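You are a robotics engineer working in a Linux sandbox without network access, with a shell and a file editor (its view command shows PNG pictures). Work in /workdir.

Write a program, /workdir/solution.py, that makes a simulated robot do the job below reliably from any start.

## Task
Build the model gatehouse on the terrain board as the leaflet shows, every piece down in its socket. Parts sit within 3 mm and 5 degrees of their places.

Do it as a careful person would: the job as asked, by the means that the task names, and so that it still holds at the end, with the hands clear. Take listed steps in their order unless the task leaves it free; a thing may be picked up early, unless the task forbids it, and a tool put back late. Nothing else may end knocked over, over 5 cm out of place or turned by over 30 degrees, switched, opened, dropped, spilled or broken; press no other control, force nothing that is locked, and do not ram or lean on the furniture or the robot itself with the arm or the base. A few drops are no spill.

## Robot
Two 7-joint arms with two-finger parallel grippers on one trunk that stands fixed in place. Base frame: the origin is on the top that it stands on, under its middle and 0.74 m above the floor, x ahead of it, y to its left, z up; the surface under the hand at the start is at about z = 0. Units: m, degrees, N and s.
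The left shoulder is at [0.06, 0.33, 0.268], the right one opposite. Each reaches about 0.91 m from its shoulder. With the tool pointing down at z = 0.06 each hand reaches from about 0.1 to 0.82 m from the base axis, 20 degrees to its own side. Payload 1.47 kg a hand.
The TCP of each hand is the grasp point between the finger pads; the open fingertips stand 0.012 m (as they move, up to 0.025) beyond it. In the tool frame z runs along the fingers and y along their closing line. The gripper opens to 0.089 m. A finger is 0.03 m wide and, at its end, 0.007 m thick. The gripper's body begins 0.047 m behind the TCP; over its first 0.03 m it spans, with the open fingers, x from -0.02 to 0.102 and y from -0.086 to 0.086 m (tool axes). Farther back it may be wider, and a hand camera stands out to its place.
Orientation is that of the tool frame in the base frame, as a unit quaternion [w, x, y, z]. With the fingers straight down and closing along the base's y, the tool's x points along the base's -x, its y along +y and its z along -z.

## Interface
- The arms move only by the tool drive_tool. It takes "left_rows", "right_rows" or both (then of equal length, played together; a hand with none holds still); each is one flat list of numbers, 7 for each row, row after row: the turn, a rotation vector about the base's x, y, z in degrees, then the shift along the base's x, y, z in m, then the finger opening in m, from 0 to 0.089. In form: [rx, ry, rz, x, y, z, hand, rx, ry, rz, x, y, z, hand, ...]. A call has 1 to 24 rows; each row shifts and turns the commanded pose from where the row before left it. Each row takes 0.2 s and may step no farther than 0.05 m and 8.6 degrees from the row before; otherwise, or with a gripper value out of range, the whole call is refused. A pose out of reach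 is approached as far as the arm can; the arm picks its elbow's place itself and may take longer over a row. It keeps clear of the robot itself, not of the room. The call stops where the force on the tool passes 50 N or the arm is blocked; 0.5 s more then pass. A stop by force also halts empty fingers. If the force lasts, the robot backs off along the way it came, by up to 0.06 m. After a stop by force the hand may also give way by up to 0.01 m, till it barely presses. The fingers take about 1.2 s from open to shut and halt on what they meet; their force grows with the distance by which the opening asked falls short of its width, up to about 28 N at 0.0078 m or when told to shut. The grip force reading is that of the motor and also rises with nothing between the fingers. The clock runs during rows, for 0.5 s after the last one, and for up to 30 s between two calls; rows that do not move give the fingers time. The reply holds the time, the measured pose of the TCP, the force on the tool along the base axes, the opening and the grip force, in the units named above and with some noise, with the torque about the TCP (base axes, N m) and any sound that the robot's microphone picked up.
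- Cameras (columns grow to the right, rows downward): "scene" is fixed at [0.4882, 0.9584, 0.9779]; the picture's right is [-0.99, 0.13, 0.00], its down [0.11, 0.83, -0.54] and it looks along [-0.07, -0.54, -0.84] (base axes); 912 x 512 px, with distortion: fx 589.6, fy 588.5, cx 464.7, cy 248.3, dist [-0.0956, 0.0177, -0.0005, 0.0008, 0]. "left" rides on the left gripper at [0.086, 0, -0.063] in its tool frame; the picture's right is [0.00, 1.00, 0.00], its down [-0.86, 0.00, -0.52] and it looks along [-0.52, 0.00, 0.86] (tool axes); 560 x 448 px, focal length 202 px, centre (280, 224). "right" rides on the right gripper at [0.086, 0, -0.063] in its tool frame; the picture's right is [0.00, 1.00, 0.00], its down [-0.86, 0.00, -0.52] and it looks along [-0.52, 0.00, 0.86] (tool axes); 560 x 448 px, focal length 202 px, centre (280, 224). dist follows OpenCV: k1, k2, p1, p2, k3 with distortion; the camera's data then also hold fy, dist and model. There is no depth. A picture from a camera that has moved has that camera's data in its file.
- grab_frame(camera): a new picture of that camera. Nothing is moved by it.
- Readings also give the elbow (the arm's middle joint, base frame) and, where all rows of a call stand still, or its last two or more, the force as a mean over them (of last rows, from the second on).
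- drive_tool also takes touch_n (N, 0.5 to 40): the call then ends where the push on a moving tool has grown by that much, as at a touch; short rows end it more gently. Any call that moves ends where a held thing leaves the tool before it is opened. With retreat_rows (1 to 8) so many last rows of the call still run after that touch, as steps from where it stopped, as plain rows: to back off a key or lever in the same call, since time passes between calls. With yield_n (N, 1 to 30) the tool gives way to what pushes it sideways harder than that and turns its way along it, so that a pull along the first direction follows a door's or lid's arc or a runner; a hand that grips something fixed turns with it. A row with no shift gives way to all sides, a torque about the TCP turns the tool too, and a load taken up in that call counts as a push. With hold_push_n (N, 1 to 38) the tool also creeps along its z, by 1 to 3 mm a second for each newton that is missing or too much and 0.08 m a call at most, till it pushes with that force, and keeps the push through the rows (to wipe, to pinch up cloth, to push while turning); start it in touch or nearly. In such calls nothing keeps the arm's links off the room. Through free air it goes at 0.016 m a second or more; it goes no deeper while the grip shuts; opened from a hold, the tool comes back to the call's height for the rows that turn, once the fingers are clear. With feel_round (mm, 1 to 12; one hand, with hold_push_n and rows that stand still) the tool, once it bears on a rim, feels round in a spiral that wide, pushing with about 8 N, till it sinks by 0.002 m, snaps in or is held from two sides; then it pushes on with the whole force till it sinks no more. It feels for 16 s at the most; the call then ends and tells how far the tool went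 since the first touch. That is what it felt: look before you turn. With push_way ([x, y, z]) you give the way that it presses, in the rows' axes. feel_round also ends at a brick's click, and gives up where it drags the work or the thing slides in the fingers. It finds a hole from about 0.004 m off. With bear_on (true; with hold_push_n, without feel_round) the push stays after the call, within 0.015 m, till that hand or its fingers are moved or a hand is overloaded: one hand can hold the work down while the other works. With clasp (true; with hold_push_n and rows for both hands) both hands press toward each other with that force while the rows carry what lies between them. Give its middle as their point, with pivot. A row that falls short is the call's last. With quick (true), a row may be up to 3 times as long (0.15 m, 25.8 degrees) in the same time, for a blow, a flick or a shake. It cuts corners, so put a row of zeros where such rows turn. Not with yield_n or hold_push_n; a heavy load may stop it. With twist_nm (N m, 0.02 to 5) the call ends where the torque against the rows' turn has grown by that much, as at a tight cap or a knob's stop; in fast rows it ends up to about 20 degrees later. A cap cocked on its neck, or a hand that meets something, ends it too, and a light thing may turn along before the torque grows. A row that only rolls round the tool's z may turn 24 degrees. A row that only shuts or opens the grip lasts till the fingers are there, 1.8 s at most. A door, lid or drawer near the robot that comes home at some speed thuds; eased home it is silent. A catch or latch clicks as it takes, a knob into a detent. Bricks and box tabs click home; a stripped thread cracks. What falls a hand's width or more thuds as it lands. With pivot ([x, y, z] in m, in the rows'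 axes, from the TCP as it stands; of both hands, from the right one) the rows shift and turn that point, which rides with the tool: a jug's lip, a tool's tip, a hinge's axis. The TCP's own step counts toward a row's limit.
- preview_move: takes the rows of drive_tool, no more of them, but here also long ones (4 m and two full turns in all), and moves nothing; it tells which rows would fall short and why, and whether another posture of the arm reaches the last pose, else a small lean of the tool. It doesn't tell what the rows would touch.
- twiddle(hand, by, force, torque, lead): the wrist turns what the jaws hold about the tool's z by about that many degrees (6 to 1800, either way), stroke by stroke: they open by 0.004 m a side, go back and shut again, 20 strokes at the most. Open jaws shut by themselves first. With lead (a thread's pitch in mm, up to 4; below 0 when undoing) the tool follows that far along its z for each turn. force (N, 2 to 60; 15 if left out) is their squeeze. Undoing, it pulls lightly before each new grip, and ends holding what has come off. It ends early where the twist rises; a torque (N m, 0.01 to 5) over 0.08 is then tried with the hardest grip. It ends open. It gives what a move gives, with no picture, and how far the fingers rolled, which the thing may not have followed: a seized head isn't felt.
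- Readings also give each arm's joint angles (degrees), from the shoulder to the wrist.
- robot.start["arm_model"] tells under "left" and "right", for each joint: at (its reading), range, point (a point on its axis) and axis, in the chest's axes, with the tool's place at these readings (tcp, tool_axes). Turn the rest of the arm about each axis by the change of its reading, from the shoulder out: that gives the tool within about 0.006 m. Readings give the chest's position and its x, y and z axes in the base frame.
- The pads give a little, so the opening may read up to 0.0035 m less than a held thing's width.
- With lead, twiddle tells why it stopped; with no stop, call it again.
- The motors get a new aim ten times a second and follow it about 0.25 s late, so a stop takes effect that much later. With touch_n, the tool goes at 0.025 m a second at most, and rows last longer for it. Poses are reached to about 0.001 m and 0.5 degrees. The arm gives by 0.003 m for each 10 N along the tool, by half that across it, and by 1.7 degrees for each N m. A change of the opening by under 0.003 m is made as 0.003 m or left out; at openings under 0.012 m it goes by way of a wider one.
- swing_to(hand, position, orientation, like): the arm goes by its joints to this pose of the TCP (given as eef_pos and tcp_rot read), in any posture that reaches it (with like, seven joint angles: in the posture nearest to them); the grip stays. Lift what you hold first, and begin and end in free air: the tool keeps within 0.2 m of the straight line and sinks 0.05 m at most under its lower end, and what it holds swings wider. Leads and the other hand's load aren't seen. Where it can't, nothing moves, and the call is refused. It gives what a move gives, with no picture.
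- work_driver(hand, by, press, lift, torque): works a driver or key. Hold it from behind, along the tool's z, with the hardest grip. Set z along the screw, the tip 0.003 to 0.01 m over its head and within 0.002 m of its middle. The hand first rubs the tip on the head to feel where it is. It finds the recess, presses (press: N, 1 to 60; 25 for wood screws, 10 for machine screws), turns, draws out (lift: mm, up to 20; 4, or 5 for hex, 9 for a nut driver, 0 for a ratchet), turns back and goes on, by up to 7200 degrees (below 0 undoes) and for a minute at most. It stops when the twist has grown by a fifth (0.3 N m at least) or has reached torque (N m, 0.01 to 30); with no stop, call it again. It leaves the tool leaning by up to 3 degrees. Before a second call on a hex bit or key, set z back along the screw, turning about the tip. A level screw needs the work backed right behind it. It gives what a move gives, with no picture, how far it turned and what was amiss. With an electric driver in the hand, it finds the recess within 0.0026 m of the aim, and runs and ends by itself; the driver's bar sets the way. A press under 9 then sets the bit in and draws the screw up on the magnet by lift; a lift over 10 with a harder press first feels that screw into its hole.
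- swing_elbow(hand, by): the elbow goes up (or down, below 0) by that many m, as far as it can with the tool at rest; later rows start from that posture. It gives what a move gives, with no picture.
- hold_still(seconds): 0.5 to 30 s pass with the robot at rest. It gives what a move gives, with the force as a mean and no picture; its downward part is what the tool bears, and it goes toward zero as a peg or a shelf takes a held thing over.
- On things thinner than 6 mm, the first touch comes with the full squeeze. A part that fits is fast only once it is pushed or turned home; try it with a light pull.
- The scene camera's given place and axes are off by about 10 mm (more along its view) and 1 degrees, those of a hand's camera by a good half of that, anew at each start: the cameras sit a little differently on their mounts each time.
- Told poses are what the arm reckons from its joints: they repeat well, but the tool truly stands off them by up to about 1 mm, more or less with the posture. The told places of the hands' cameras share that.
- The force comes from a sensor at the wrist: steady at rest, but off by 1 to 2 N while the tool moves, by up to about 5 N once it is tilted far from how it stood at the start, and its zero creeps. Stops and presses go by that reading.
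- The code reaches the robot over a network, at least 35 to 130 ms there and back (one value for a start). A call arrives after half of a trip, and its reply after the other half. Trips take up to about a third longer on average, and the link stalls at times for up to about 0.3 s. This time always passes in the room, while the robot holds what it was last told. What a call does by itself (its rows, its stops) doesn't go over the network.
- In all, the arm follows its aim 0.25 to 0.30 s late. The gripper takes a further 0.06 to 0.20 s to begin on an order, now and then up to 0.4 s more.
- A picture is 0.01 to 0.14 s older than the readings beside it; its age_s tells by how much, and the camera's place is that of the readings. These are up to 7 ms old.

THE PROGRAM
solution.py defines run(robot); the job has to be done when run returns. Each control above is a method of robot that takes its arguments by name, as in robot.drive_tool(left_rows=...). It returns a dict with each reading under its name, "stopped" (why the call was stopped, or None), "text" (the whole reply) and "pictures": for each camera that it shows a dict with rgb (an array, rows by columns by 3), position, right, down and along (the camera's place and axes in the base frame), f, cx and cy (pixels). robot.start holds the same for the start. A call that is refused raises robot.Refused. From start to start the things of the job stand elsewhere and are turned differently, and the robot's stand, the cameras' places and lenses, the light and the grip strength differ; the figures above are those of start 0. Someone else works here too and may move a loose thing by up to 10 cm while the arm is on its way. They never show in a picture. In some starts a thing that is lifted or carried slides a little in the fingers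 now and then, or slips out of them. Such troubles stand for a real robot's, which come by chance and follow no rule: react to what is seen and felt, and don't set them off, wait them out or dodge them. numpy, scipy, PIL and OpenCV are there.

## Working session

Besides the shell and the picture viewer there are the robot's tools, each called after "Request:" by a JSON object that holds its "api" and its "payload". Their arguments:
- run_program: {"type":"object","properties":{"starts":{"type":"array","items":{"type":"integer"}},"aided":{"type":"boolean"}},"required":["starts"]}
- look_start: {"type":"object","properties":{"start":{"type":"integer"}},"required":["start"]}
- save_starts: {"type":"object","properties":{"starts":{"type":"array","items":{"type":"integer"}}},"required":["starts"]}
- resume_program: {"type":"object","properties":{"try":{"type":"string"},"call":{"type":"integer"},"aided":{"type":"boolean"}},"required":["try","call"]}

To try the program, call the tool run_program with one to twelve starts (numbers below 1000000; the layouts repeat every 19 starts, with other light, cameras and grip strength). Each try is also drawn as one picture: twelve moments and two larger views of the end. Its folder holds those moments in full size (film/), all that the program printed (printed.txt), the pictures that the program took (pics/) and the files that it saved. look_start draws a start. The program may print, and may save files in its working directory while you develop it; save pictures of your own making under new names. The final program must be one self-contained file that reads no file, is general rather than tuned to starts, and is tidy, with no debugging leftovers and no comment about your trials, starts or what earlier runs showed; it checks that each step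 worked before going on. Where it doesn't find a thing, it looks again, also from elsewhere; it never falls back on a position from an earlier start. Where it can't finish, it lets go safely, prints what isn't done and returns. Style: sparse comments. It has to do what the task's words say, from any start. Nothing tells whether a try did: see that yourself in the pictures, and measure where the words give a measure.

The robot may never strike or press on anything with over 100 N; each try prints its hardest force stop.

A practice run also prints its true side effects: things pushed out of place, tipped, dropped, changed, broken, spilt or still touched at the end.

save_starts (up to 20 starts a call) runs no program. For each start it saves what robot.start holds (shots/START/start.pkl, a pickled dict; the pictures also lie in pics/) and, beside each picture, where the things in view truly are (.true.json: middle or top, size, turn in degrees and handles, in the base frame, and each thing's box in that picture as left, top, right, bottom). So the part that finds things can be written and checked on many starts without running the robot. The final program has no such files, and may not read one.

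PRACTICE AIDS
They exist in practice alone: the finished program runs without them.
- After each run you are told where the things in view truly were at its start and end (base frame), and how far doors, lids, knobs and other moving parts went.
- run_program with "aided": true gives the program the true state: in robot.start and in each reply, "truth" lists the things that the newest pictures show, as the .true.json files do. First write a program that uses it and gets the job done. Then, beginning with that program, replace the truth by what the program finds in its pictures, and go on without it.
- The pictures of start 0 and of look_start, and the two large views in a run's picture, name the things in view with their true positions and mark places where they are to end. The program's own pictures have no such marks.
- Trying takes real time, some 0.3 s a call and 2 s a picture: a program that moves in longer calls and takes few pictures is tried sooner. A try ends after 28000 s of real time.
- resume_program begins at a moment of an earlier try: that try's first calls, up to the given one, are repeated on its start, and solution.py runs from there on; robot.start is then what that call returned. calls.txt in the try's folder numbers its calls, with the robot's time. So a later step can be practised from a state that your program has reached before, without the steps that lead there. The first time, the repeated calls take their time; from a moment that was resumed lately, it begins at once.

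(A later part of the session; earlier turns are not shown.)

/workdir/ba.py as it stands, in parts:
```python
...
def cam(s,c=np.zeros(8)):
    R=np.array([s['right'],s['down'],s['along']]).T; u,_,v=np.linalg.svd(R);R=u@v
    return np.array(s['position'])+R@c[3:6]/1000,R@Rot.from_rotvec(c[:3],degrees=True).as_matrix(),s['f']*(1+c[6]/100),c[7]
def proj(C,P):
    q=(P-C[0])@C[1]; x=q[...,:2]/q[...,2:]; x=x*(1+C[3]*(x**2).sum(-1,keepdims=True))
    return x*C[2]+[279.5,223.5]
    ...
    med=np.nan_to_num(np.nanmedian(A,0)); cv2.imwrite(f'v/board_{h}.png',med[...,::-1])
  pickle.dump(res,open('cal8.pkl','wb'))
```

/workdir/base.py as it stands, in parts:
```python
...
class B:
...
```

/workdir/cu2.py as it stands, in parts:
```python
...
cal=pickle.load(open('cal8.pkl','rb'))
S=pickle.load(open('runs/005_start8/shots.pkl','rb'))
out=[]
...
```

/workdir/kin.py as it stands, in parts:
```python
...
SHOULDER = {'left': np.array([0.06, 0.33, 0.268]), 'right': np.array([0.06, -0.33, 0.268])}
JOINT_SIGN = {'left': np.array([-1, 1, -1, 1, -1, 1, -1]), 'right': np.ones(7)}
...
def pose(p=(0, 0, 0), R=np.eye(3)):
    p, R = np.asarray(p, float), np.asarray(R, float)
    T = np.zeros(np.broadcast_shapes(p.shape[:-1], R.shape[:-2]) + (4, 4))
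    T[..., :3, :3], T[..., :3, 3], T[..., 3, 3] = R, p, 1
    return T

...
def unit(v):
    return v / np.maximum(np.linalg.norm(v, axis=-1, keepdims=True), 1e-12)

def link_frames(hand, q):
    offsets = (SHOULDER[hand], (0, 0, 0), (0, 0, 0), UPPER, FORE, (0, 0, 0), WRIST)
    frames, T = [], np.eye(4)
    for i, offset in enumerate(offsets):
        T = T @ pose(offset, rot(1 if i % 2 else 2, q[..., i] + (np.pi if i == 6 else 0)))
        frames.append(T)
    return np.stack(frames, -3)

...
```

View /workdir/v/a.png

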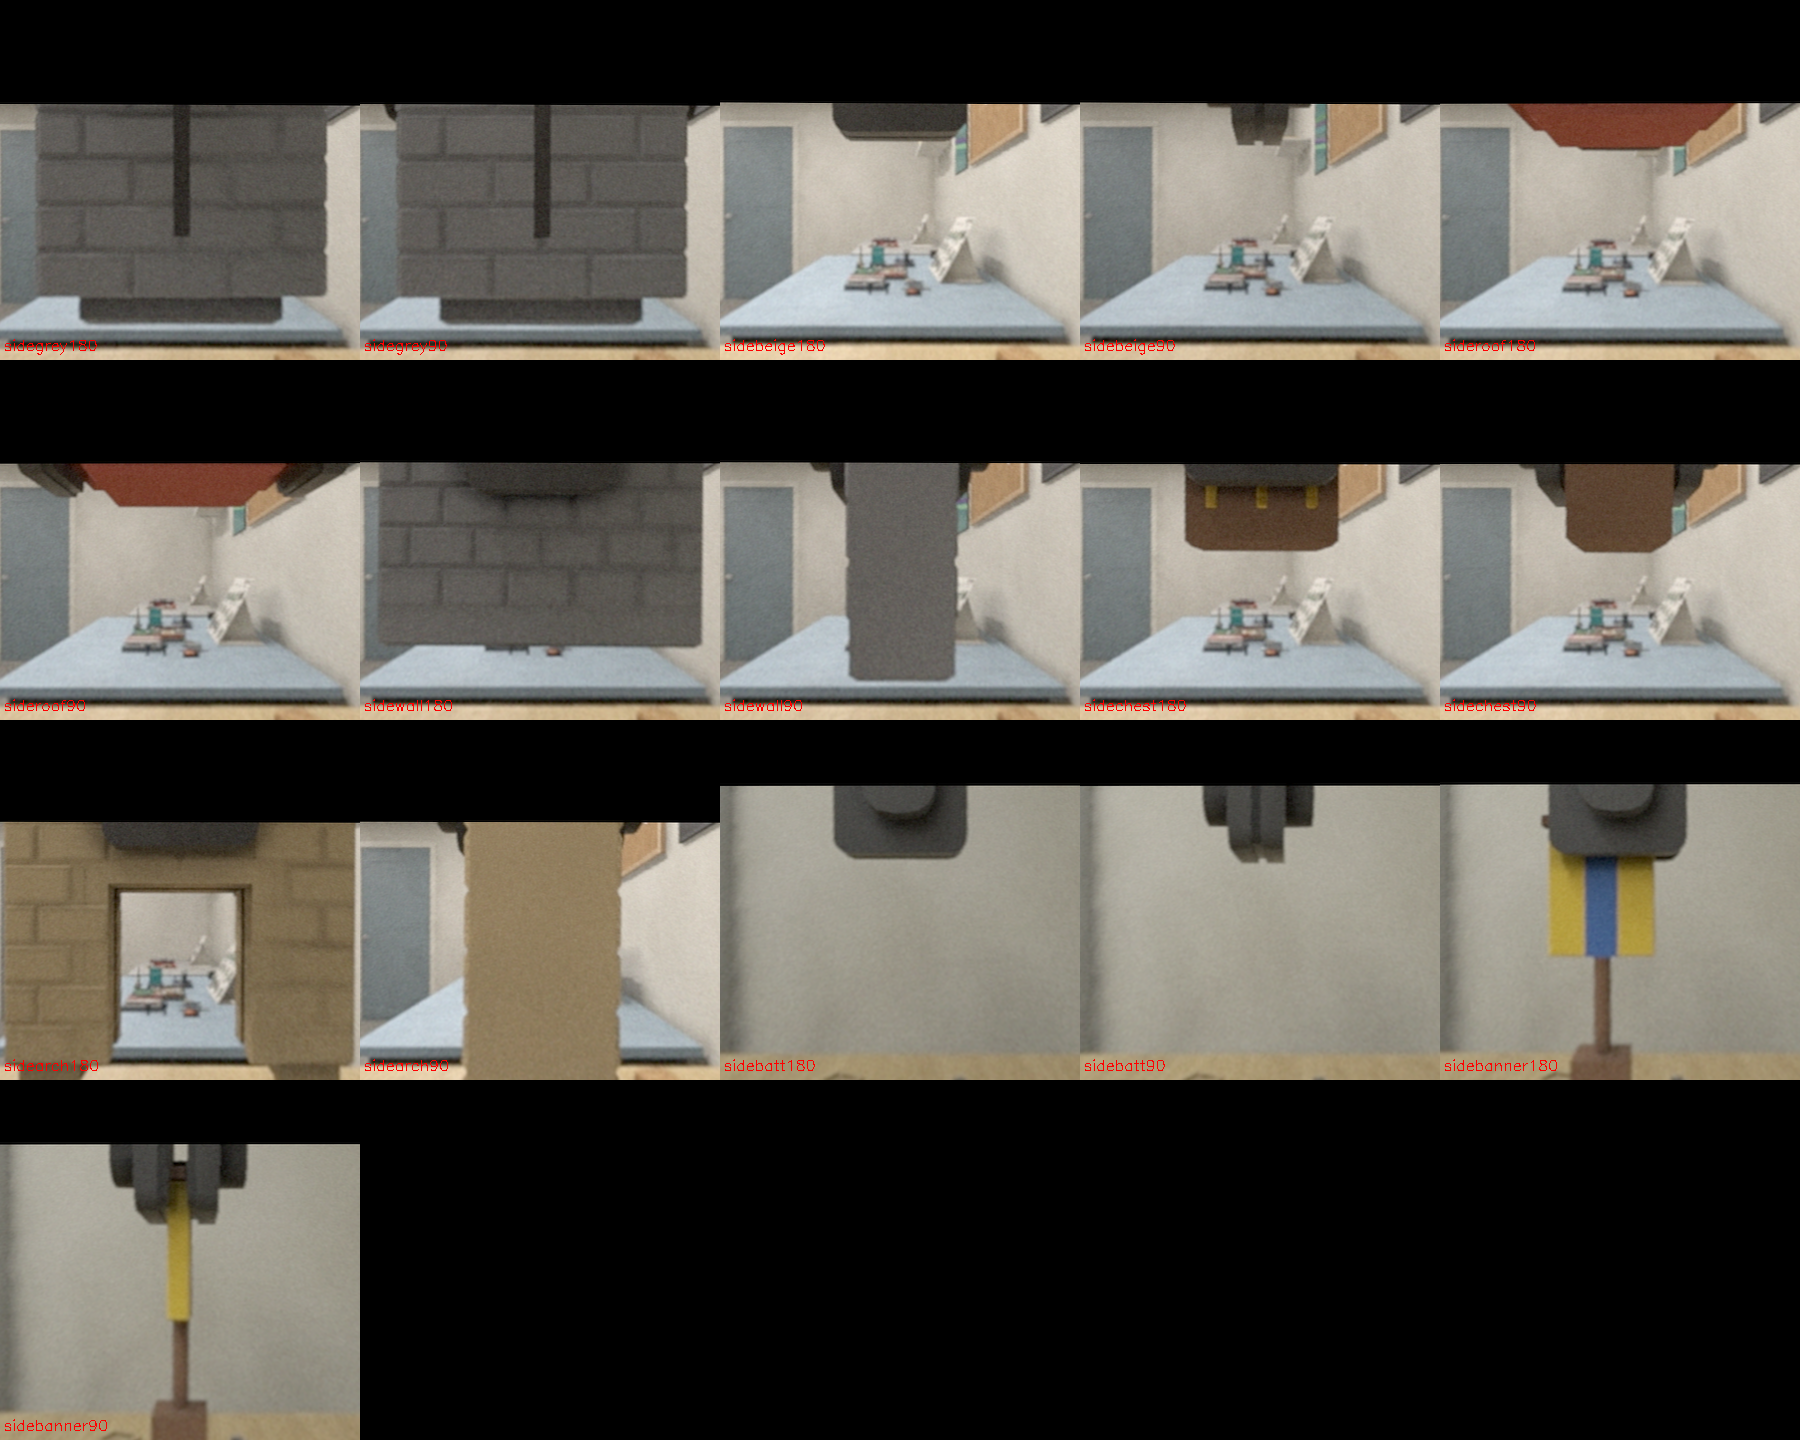

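```bash
cd /workdir; cat > cu3.py <<'E'
from ba import *
cal=pickle.load(open('cal8.pkl','rb'))
S=pickle.load(open('runs/005_start8/shots.pkl','rb'))
out=[]
for t in ('gripper0_0.089','gripper90_0.089','gripper270_0.052','gripper270_0.016'):
    s=[s for s in S if s['tag']==t][0]
    C=cam(s,cal[s['cam']][0]); xs=np.arange(-.125,.125,.0005); zs=np.arange(.32,-.04,-.0005); u,v=np.meshgrid(xs,zs)
    uv=proj(C,np.stack([.4+u,u*0,.24+v],-1)).astype(np.float32)
    im=cv2.remap(s['rgb'],uv[...,0],uv[...,1],cv2.INTER_LANCZOS4)[...,::-1].copy(); im=(255*(im/255.)**.6).astype(np.uint8); o=im.copy()
    for x in range(-120,121,20): cv2.line(o,(250+2*x,0),(250+2*x,720),(255,0,0),1); cv2.putText(im,str(x),(240+2*x,715),0,.33,(0,0,255));cv2.putText(o,str(x),(240+2*x,715),0,.33,(0,0,255))
    for z in range(-20,320,20): cv2.line(o,(0,640-2*z),(500,640-2*z),(255,0,0),1); cv2.putText(im,str(z),(0,640-2*z),0,.4,(0,0,255));cv2.putText(o,str(z),(0,640-2*z),0,.4,(0,0,255))
    out.append(cv2.addWeighted(im,.75,o,.25,0)); print(C[0])
cv2.imwrite('v/a.png',np.hstack(out))
E
python3 cu3.py
```

```text
[0.39938784 0.29725299 0.32721376]
[0.39938778 0.29725287 0.3272139 ]
[0.39938763 0.29725306 0.3272138 ]
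[0.39938784 0.29725283 0.32721391]
```

View /workdir/v/a.png

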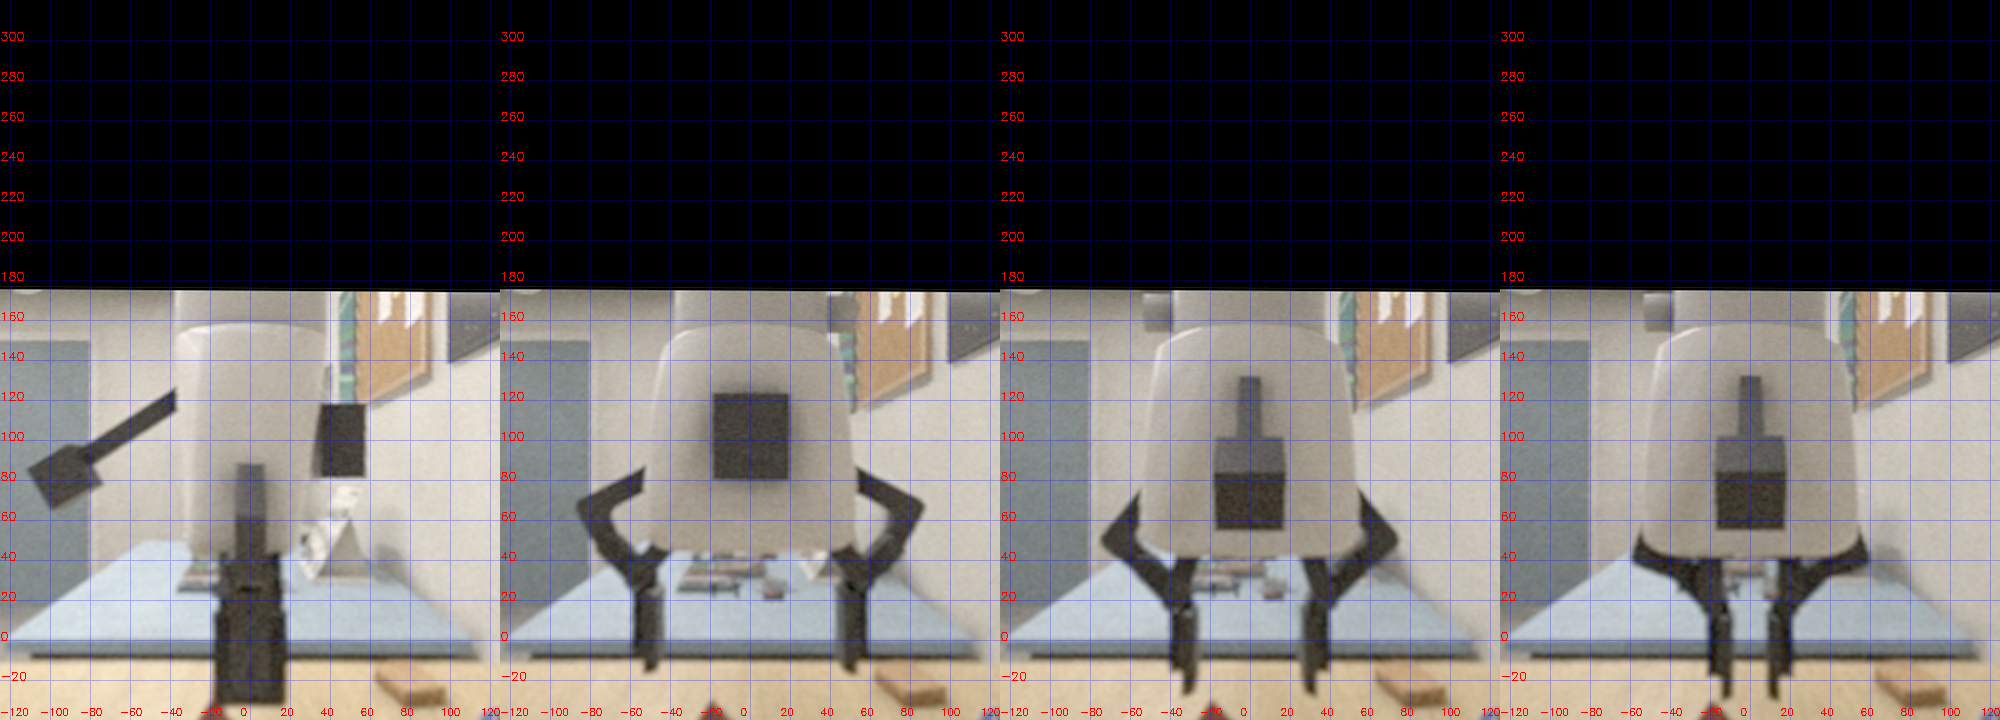

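```bash
cd /workdir; cat > hull.py <<'E'
import pickle,cv2,json,numpy as np
from kin import *
from scipy.optimize import least_squares
def scene_cam(i):
    d=pickle.load(open(f'shots/{i}/start.pkl','rb'));s=d['pictures']['scene']
    R0=np.array([s['right'],s['down'],s['along']]).T;K=np.array([[s['f'],0,s['cx']-.5],[0,s.get('fy',s['f']),s['cy']-.5],[0,0,1]]);D=np.array(s.get('dist',np.zeros(5)),float)
    def pr(x,P):
        R=R0@Rotation.from_rotvec(x[:3],degrees=True).as_matrix();q=(P-s['position']-x[3:]/100)@R;n=q[:,:2]/np.maximum(q[:,2:],1e-3);r2=(n**2).sum(1,keepdims=True)
        n=n*(1+D[0]*np.minimum(r2,1.5)+D[1]*np.minimum(r2,1.5)**2);return n*[K[0,0],K[1,1]]+K[:2,2]
    T=[t for t in json.load(open(f'shots/{i}/pics/000_scene.true.json'))['things'] if 'box' in t and t['size'][0]<.1]
    P=np.array([t['centre'] for t in T]);B=np.array([t['box'] for t in T]);U=(B[:,:2]+B[:,2:])/2
    x=least_squares(lambda x:np.r_[(pr(x,P)-U).ravel(),x*1.5],np.zeros(6),loss='cauchy').x
    return d,(lambda P:pr(x,P))
if __name__=='__main__':
    g=np.arange(-.15,.15,.005)
    spec=[('base',None,(-.27,.03)),('l1',0,(-.2,.1)),('l2',1,(-.1,.2)),('l3',2,(.1,.4)),('l4',3,(-.08,.22)),('l4b',3,(.12,.42)),('l5',4,(-.2,.1)),('l6',5,(-.1,.2))]
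    votes={n:0 for n,_,_ in spec}
    for i in range(19):
        d,pr=scene_cam(i);rgb=d['pictures']['scene']['rgb'].astype(float);b=cv2.GaussianBlur(rgb,(0,0),1)
        sat=(b.max(-1)-b.min(-1))/b.max(-1);non=((sat>.27)&(b.max(-1)>70))|((b.max(-1)<125)&(b.max(-1)>60)&False)
        for h in('left','right'):
            F=link_frames(h,np.radians(d[h+'_joint angles'])*JOINT_SIGN[h])
            for n,k,(z0,z1) in spec:
                G=np.stack(np.meshgrid(g,g,z0+g+.15,indexing='ij'),-1);T=pose(SHOULDER[h]) if k is None else F[k]
                uv=pr(G.reshape(-1,3)@T[:3,:3].T+T[:3,3]).round().astype(int);ok=(uv>=0).all(1)&(uv<rgb.shape[1::-1]).all(1)
                v=np.zeros(len(uv));v[ok]=non[uv[ok,1],uv[ok,0]];votes[n]=votes[n]+v.reshape(G.shape[:3])
    pickle.dump(votes,open('votes.pkl','wb'))
E
python3 hull.py; cat > ov.py <<'E'
from hull import *
CAPS=eval(open('caps.txt').read())
out=[]
for i in (13,12,4,16,3,14):
    d,pr=scene_cam(i);im=d['pictures']['scene']['rgb'][...,::-1].copy();im=(255*(im/255.)**1.6).astype(np.uint8)
    s=d['pictures']['scene']
    def cap(a,b,r,col):
        P=[]
        sph=unit(np.random.RandomState(0).randn(300,3))*r
        uv=pr(np.vstack([a+sph,b+sph])).astype(np.int32);cv2.polylines(im,[cv2.convexHull(uv)],True,col,1)
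    for h in('left','right'):
        F=link_frames(h,np.radians(d[h+'_joint angles'])*JOINT_SIGN[h])
        for k,a,b,r in CAPS:
            if k==-2: cap(np.array(a),np.array(b),r,(0,255,255));continue
            T=pose(SHOULDER[h]) if k<0 else F[k]
            cap(T[:3,:3]@a+T[:3,3],T[:3,:3]@b+T[:3,3],r,[(0,0,255),(0,160,0),(255,0,0)][k%3])
    out.append(im)
cv2.imwrite('v/a.png',np.vstack([np.hstack(out[k:k+2]) for k in (0,2,4)]))
E
cat > caps.txt <<'E'
[(-1,(0,0,-.24),(0,0,-.11),.046),(0,(0,-.03,-.07),(0,-.03,0),.05),(1,(0,.05,0),(0,.05,.1),.047),(1,(0,.03,.13),(0,0,.19),.047),(2,(0,0,.2),(.0525,.02,.293),.047),
(3,(0,-.05,0),(-.07,-.04,.08),.045),(3,(-.0775,0,.09),(-.0775,0,.18),.042),(4,(0,.02,-.14),(0,.06,-.09),.035),(4,(0,.06,-.09),(0,.06,0),.035),(5,(0,0,0),(-.076,0,0),.043),(5,(-.076,0,0),(-.076,0,.08),.04),
(-2,(0,0,0),(0,0,.05),.05),(-2,(0,0,.1),(-.15,0,.9),.02)]
E
python3 ov.py
```

```text
(no output)
```

View /workdir/v/a.png

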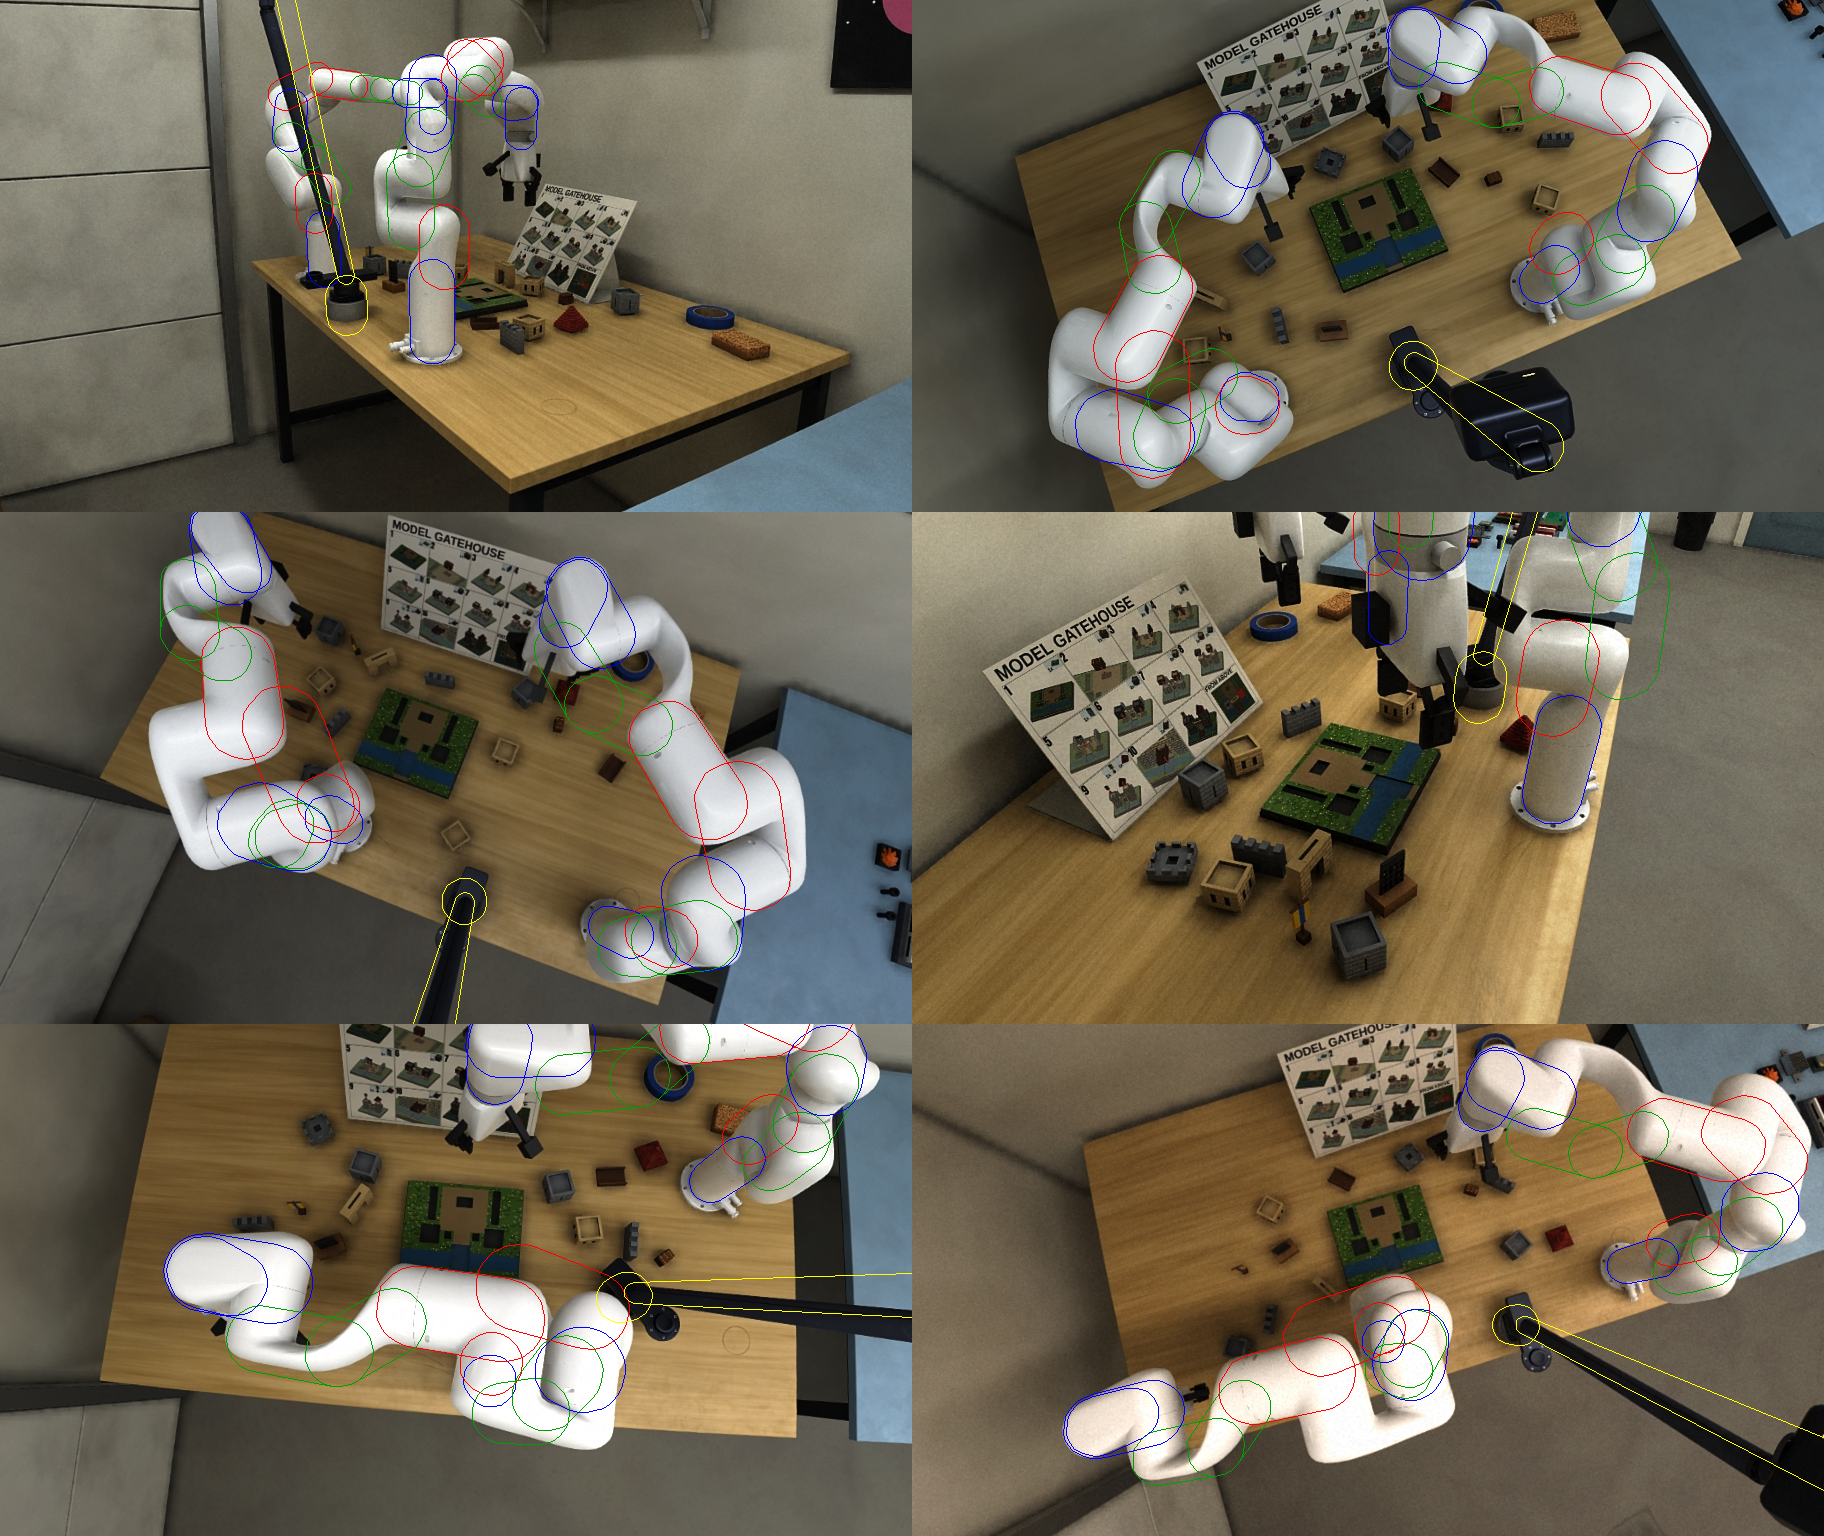

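```bash
cd /workdir; sed -i "s/G=np.stack(np.meshgrid(g,g,z0+g+.15,indexing='ij'),-1)/G=np.stack(np.meshgrid(g,g*(1 if h=='left' else -1),z0+g+.15,indexing='ij'),-1)/" hull.py; python3 hull.py; python3 - <<'E'
import pickle,cv2,numpy as np
V=pickle.load(open('votes.pkl','rb'))
Z={'base':-.27,'l1':-.2,'l2':-.1,'l3':.1,'l4':-.08,'l4b':.12,'l5':-.2,'l6':-.1}
rows=[[],[]]
for n in ('l1','l2','l3','l4','l5','l6'):
    v=V[n]
    for r,ax in enumerate((1,0)):
        p=v.min(ax).T[::-1]; im=cv2.resize((255*np.clip(1-p/4,0,1)).astype(np.uint8),(300,300),interpolation=cv2.INTER_NEAREST); im=cv2.cvtColor(im,8)
        for k in range(0,300,50):
            cv2.line(im,(k,0),(k,300),(255,100,0));cv2.line(im,(0,k),(300,k),(255,100,0));cv2.putText(im,str(k-150),(k,297),0,.35,(0,0,255));cv2.putText(im,str(round(Z[n]*1000+300-k)),(0,k+10),0,.35,(0,0,255))
        cv2.putText(im,n+' '+'xy'[r],(220,20),0,.6,(0,255,0));rows[r].append(im)
cv2.imwrite('v/a.png',np.vstack([np.hstack(r) for r in rows]))
E
```

```text
(no output)
```

View /workdir/v/a.png

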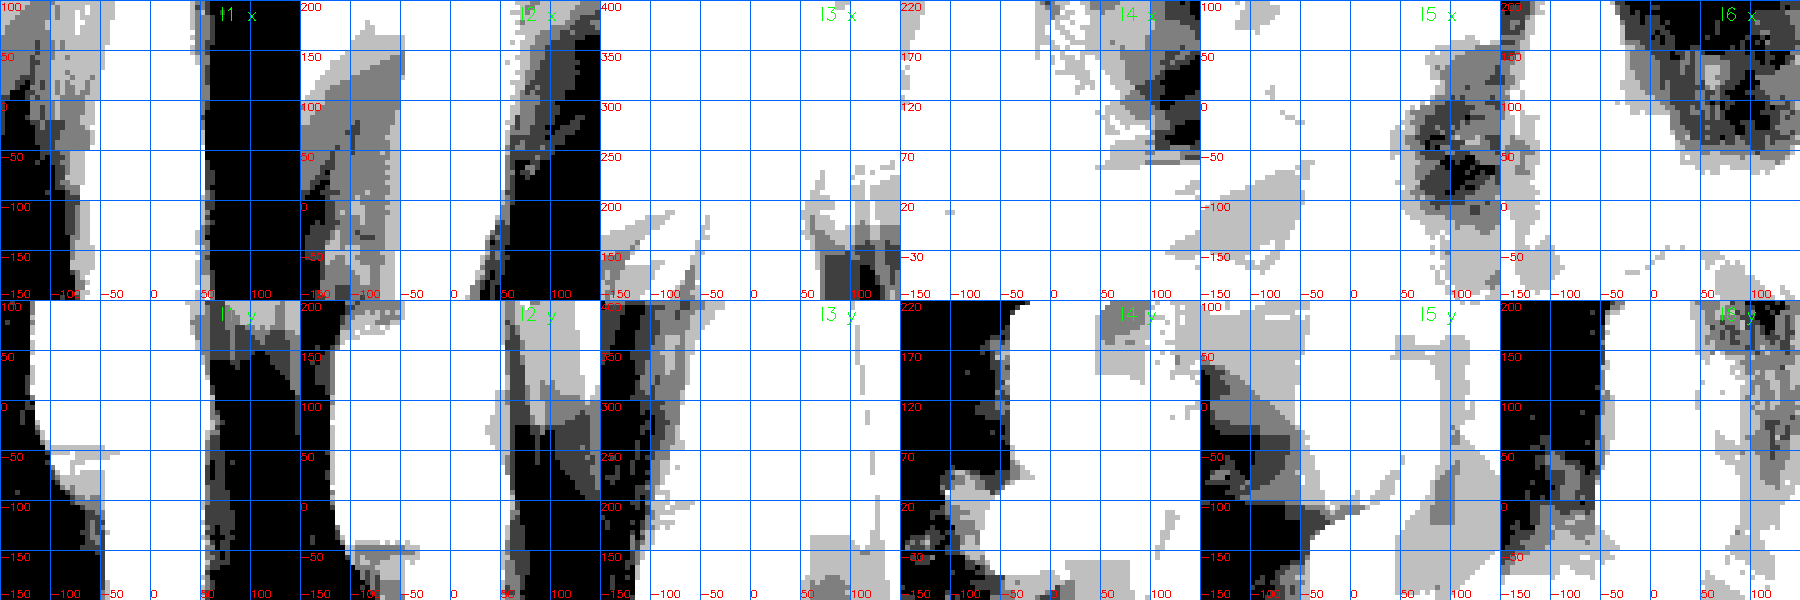

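```bash
cd /workdir; cat > caps.txt <<'E'
[(-1,(0,0,-.24),(0,0,-.05),.047),(0,(0,0,0),(0,-.05,0),.053),(1,(0,-.08,0),(0,-.08,.11),.046),(1,(0,-.06,.11),(0,0,.11),.05),(1,(0,0,.11),(0,0,.19),.047),(2,(0,0,.2),(.0525,0,.293),.048),
(3,(0,0,0),(0,.07,0),.046),(3,(0,.07,0),(-.0775,.07,.07),.043),(3,(-.0775,.06,.07),(-.0775,0,.07),.045),(3,(-.0775,0,.07),(-.0775,0,.16),.043),(4,(0,0,-.16),(0,.07,-.09),.03),(4,(0,.07,-.09),(0,.06,0),.033),(5,(0,0.05,0),(0,0,0),.04),(5,(0,0,0),(-.076,0,0),.043),(5,(-.076,0,0),(-.076,0,.08),.04),
(-2,(0,0,0.02),(0,0,.021),.05),(-2,(0.035,0,0.09),(-0.07,0,.09),.025),(-2,(0,0,.1),(-.2,0,.9),.02)]
E
sed -i "s/cap(T\[:3,:3\]@a+T\[:3,3\],T\[:3,:3\]@b/M=[1,1 if h=='left' else -1,1];cap(T[:3,:3]*M@a+T[:3,3],T[:3,:3]*M@b/; s/(13,12,4,16,3,14)/(13,12,15,11)/; s/(0,2,4)/(0,2)/" ov.py; python3 ov.py
```

```text
(no output)
```

View /workdir/v/a.png

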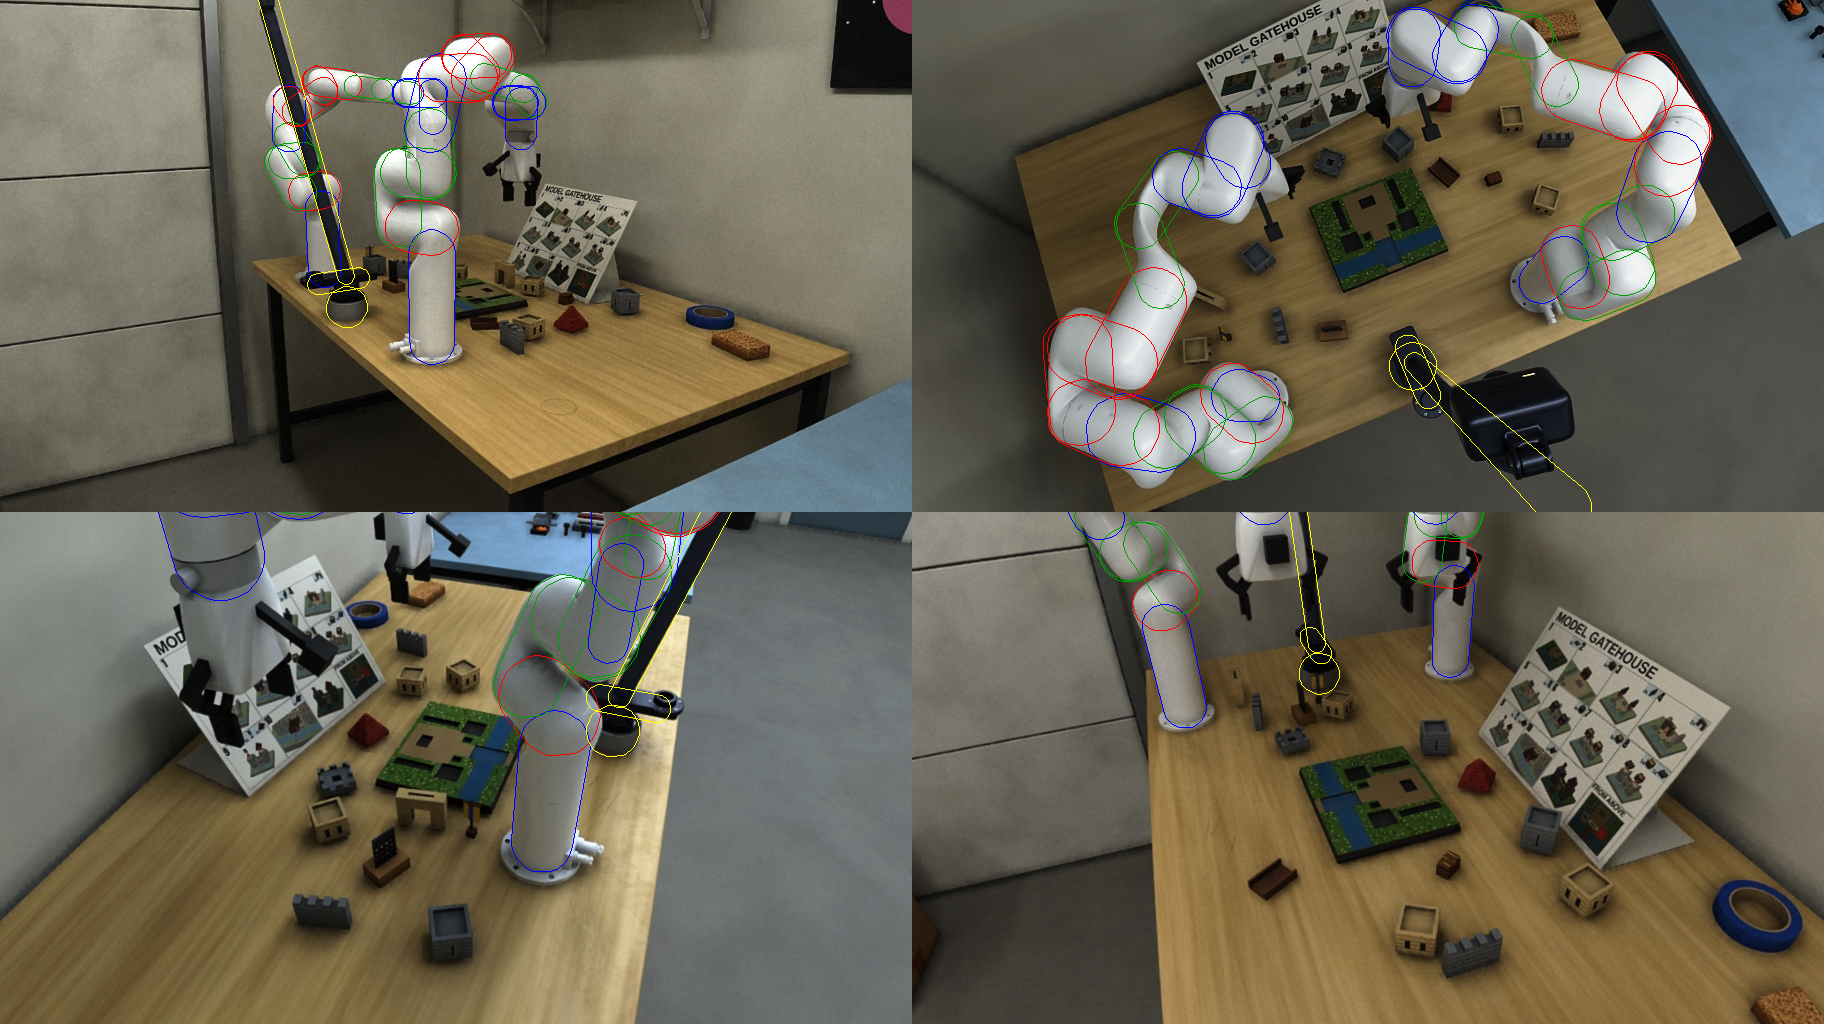

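```bash
mkdir -p /workdir/src; cd /workdir; cat > src/a_head.py <<'E'
"""Builds the model gatehouse: looks the table over, then picks, places and checks piece by piece."""
import itertools

import cv2
import numpy as np
from scipy import ndimage
from scipy.spatial.transform import Rotation

HANDS = ('left', 'right')
MM = 0.001
DEG = np.pi / 180
UP = np.array([0.0, 0.0, 1.0])
TOOL_DOWN = np.diag([-1.0, 1.0, -1.0])


# ---------------------------------------------------------------- geometry

def rot(axis, angle):
    angle = np.asarray(angle, float)
    i, j = (axis + 1) % 3, (axis + 2) % 3
    R = np.zeros(angle.shape + (3, 3))
    R[..., axis, axis] = 1
    R[..., i, i] = R[..., j, j] = np.cos(angle)
    R[..., j, i] = np.sin(angle)
    R[..., i, j] = -R[..., j, i]
    return R


def pose(p=(0, 0, 0), R=np.eye(3)):
    p, R = np.asarray(p, float), np.asarray(R, float)
    T = np.zeros(np.broadcast_shapes(p.shape[:-1], R.shape[:-2]) + (4, 4))
    T[..., :3, :3], T[..., :3, 3], T[..., 3, 3] = R, p, 1
    return T


def inverse(T):
    return np.linalg.inv(T)


def apply(T, points):
    return points @ np.swapaxes(T[..., :3, :3], -1, -2) + T[..., None, :3, 3]


def shifted(T, by):
    return pose(by) @ T


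def twist(step):
    return pose(step[3:], Rotation.from_rotvec(step[:3]).as_matrix())


def turn_between(A, B):
    return Rotation.from_matrix(B[:3, :3] @ A[:3, :3].T).as_rotvec()


def wrap(angle):
    return (angle + np.pi) % (2 * np.pi) - np.pi


def length(v):
    return np.linalg.norm(v, axis=-1)


def unit(v):
    return v / np.maximum(length(v), 1e-12)[..., None]


def box_distance(points, lo, hi):
    """Signed distance of each point from the nearest of the boxes."""
    out = np.abs(points[..., None, :] - (lo + hi) / 2) - (hi - lo) / 2
    return (length(np.maximum(out, 0)) + np.minimum(out.max(-1), 0)).min(-1)


E
cat > src/b_shapes.py <<'E'
# ---------------------------------------------------------------- the kit

COLOURS = {'grey': (112, 114, 118), 'beige': (186, 160, 112), 'red': (150, 52, 46), 'brown': (104, 70, 52),
           'tan': (140, 96, 60), 'yellow': (205, 165, 35), 'blue': (58, 100, 150), 'black': (44, 44, 44),
           'green': (72, 108, 50), 'sand': (140, 114, 80), 'white': (205, 205, 200)}


def box(sx, sy, z0, z1, colour, x=0, y=0):
    return [(x - sx / 2, y - sy / 2, z0, x + sx / 2, y + sy / 2, z1, colour)]


def frame(sx, sy, hole_x, hole_y, z0, z1, colour):
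    rim_x, rim_y = (sx - hole_x) / 2, (sy - hole_y) / 2
    return [b for s in (-1, 1) for b in box(rim_x, sy, z0, z1, colour, x=s * (sx - rim_x) / 2)
            + box(hole_x, rim_y, z0, z1, colour, y=s * (sy - rim_y) / 2)]


class Shape:
    """A thing made of boxes (given in mm, standing on z = 0), with points along its edges."""

    def __init__(self, name, solid, paint=(), turns=2, spacing=2.5):
        self.name, self.turns = name, turns
        boxes = list(solid) + list(paint)
        self.lo, self.hi = (np.array([b[k:k + 3] for b in boxes], float) * MM for k in (0, 3))
        self.colours = [b[6] for b in boxes]
        self.solid = self.lo[:len(solid)], self.hi[:len(solid)]
        low, high = self.solid[0].min(0), self.solid[1].max(0)
        self.size, self.centre = high - low, (low + high) / 2
        self.radius = length(self.size) / 2
        self.corners = np.array([c for box_ in zip(*self.solid) for c in itertools.product(*zip(*box_))])
        self.points, self.tangents = self.find_edges(spacing * MM)

    def find_edges(self, spacing):
        points, axes = [], []
        for lo, hi in zip(self.lo, self.hi):
            for axis in range(3):
                count = int(round((hi[axis] - lo[axis]) / spacing))
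                spans = [(lo[k], hi[k]) for k in range(3)]
                spans[axis] = lo[axis] + (np.arange(count) + 0.5) / max(count, 1) * (hi[axis] - lo[axis])
                points += itertools.product(*spans)
                axes += [axis] * (4 * count)
        points, axes = np.array(points), np.array(axes)
        eye = np.eye(3)
        filled = sum(box_distance(points + (a * eye[(axes + 1) % 3] + b * eye[(axes + 2) % 3]) * 0.04 * MM,
                                  self.lo, self.hi) <= 0 for a in (-1, 1) for b in (-1, 1))
        sharp = filled == 1
        return points[sharp], eye[axes[sharp]]

    def cast(self, origin, rays):
        """Ray parameter, box and face axis of the first hit, all in the shape's own frame."""
        scale = (1 / np.where(np.abs(rays) < 1e-9, 1e-9, rays)).astype(np.float32)
        enter = np.full((len(rays), len(self.lo)), -np.inf, np.float32)
        leave, face = -enter, np.zeros(enter.shape, np.int8)
        for axis in range(3):
            a, b = (scale[:, axis, None] * (s[:, axis] - origin[axis]).astype(np.float32) for s in (self.lo, self.hi))
            near = np.minimum(a, b)
            face[near > enter] = axis
            enter, leave = np.maximum(enter, near), np.minimum(leave, np.maximum(a, b))
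        enter[(enter > leave) | (enter < 0)] = np.inf
        first, each = enter.argmin(1), np.arange(len(rays))
        return enter[each, first], first, face[each, first]


E
cat > vis0.py <<'E'
exec(open('/workdir/src/a_head.py').read());exec(open('/workdir/src/b_shapes.py').read())
import pickle
cal=pickle.load(open('/workdir/cal8.pkl','rb'))
def campose(s):
    R=np.array([s['right'],s['down'],s['along']]).T; u,_,v=np.linalg.svd(R); c=cal[s['cam']][0]
    return pose(s['position'],u@v)@twist(np.r_[c[:3]*DEG,c[3:6]*MM])
def proj(s,P):
    q=apply(inverse(s['T']),P); return q[:,:2]/q[:,2:]*s['f']+[279.5,223.5]
HM=np.ones((448,560),np.uint8)
HM[:100]=0; cv2.fillPoly(HM,[np.array([[0,0],[0,40],[130,125],[190,200],[225,200],[220,140],[190,80]]),np.array([[560,0],[560,50],[450,130],[390,200],[355,200],[358,140],[390,80]])],0)
HM=HM[::-1,::-1].copy()
def prep(s):
    s['T']=campose(s); g=cv2.GaussianBlur(s['rgb'].astype(np.float32),(0,0),.6); m=cv2.GaussianBlur(g,(0,0),3)+20
    s['gx']=cv2.Sobel(g,-1,1,0)/8/m; s['gy']=cv2.Sobel(g,-1,0,1)/8/m
def samp(im,uv): return cv2.remap(im,uv[:,None].astype(np.float32),None,cv2.INTER_CUBIC)[:,0]
def vis(s,sh,T):
    o=(inverse(T)@s['T'])[:3,3]; r=sh.points-o; t=sh.cast(o,r)[0]; ok=t>1-.0004/length(r)
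    P=apply(T,sh.points[ok]);uv=proj(s,P);d=unit(proj(s,P+sh.tangents[ok]@T[:3,:3].T*1e-4)-uv)
    k=(uv>2).all(1)&(uv<[557,445]).all(1);uv,d=uv[k],d[k];k=HM[uv[:,1].astype(int),uv[:,0].astype(int)]>0
    return uv[k],d[k]
def score(V,sh,T):
    tot=0;n=0
    for s in V:
        uv,d=vis(s,sh,T)
        if len(uv)==0: continue
        g=length(samp(s['gx'],uv)*d[:,1:]-samp(s['gy'],uv)*d[:,:1]); tot+=np.sqrt(g+.01).sum();n+=len(g)
    return tot/n
E
cat > dims.py <<'E'
from vis0 import *
S=pickle.load(open('runs/004_start8/shots.pkl','rb'))
for s in S: prep(s)
def storey(c,h,wins):
    def f(w,hole,ww,z0,z1,off):
        pa=[b for o in ([0] if wins==1 else [-off,off]) for b in box(ww,w+.3,z0,z1,'black',x=o)+box(w+.3,ww,z0,z1,'black',y=o)]
        return box(40,40,0,7,c)+box(w,w,7,h-7,c)+frame(w,w,hole,hole,h-7,h,c),pa
    return f
def batt(z,t,cl,ml,hole):
    b=box(40,40,0,7,'grey')+box(57,57,7,10,'grey')+frame(57,57,hole,hole,10,z,'grey')
    for s in(-1,1):
        e=s*(57-t)/2
        for o,l in((0,ml),((57-cl)/2,cl),(-(57-cl)/2,cl)): b+=box(l,t,z,29,'grey',x=o,y=e)+box(t,l,z,29,'grey',x=e,y=o)
    return b,[]
def wall(z,ml,ml2,p): return box(16,74,0,z,'grey')+[b for s in(-1,1) for b in box(16,ml,z,54,'grey',y=s*(37-ml/2))+box(16,ml2,z,54,'grey',y=s*p)],[]
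def arch(sl,sw,ow,oz): return frame(78,22,sl,sw,oz,69,'beige')+[b for s in(-1,1) for b in box(39-ow/2,22,7,oz,'beige',x=s*(39+ow/2)/2)+box(14,16,0,7,'beige',x=30*s)],[]
def banner(bh,fw,ft,z0,z1,z2,sw): return box(14,14,0,bh,'brown')+box(4,4,bh,78,'brown')+box(fw,ft,z0,z1,'yellow')+box(30,ft,z1,z2,'brown'),box(sw,ft+.3,z0,z1,'blue')
def chest(z,tw,bx,bw,bz): return box(34,22,0,z,'brown')+box(34,tw,z,28,'brown'),[b for x in(-bx,0,bx) for b in box(bw,22.3,bz,z+.15,'yellow',x=x)+box(bw,tw+.3,z,28.15,'yellow',x=x)]
def roof(z,top,n=11):
    return box(40,40,0,7,'red')+box(57,57,7,z,'red')+box(top,top,53,58,'red'),[]
def bridge(z,t): return box(40,64,0,z,'brown')+box(t,64,z,17,'brown',x=20-t/2)+box(t,64,z,17,'brown',x=t/2-20),[]
def block(sl,sw): return frame(60,40,sl,sw,0,24,'tan')+box(40,4,4,84,'black'),[]
J=[('grey',storey('grey',57,1),[52,41,3,18,44,0],(.339,.254,-39)),('beige',storey('beige',47,2),[52,41,6,18,34,11],(.385,-.268,1)),('batt',batt,[21,5,11,12,15],(.499,.226,77)),
('wall',wall,[46,11.5,11.5,10.5],(.51,-.305,177)),('arch',arch,[42,5,32,47],(.112,.081,-90)),('banner',banner,[15,26,5,38,71,74,8],(.295,.396,-55)),('chest',chest,[24,16,11,2.5,9],(.498,-.161,-58)),
('roof',roof,[12,9],(.357,-.39,-167)),('bridge',bridge,[9,4],(.143,-.217,79)),('block',block,[42,5],(.1565,.2425,-101))]
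out=[]
for n,f,p,(x,y,a) in J:
    c=np.array([[x,y,.03]]);L=[]
    for s in S:
        d=length(c[0]-s['T'][:3,3]);uv=proj(s,c)[0]
        if (c[0]-s['T'][:3,3])@s['T'][:3,2]>.05 and 30<uv[0]<530 and 25<uv[1]<300 and HM[int(uv[1]),int(uv[0])]: L.append((d,s))
    L.sort(key=lambda a:a[0]);V=[s for d,s in L[:5]]
    v=np.array([x*1000,y*1000,a]+p,float)
    def mk(v): return Shape(n,*f(*v[3:]),spacing=2),pose([v[0]*MM,v[1]*MM,0],rot(2,v[2]*DEG))
    for it in range(3):
        for k in range(len(v)):
            if it==0 and k>2: continue
            ds=np.arange(-3,3.1,.25) if it<2 else np.arange(-1,1.01,.1)
            sc=[score(V,*mk(v+np.eye(len(v))[k]*d)) for d in ds];v[k]+=ds[np.argmax(sc)]
    print(n,len(V),np.round(v,1))
    sh,T=mk(v)
    for s in V[:1]:
        uv,d=vis(s,sh,T);m=uv.mean(0);r=np.abs(uv-m).max()+6;K=180/r
        im=cv2.warpAffine(s['rgb'],np.array([[K,0,180-K*m[0]],[0,K,180-K*m[1]]]),(360,360),flags=cv2.INTER_CUBIC)[...,::-1].copy();im=(255*(im/255.)**.7).astype(np.uint8)
        for u in (uv-m)*K+180: cv2.circle(im,tuple(u.round().astype(int).tolist()),1,(0,255,0),-1)
        out.append(im)
cv2.imwrite('v/a.png',np.vstack([np.hstack(out[:5]),np.hstack(out[5:])]))
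E
time python3 dims.py
```

```text
grey 5 [338.8 253.8 -39.   52.2  41.2   2.9  17.6  40.7  -4. ]
beige 5 [ 385.2 -267.8    1.5   52.4   41.1    6.2   17.2   32.2   10. ]
batt 3 [498.4 226.4  76.8  20.    4.9  11.8  12.2  15. ]
wall 5 [ 509.2 -304.5  177.2   46.2   10.9   11.    10.5]
arch 5 [111.9  81.5 -90.4  41.    4.   32.4  46.8]
banner 5 [294.8 396.4 -54.1  13.8  25.6   4.   38.   71.   72.5   7.6]
chest 5 [ 498.  -160.7  -57.8   25.    19.8   11.    -0.7    5. ]
roof 5 [ 356.8 -390.2 -168.    16.     7. ]
bridge 1 [ 1.422e+02 -2.165e+02  8.020e+01  5.100e+00  1.000e-01]
block 5 [ 156.2  242.5 -101.5   42.     6. ]
real	0m17.420s
user	0m17.173s
sys	0m0.420s
```

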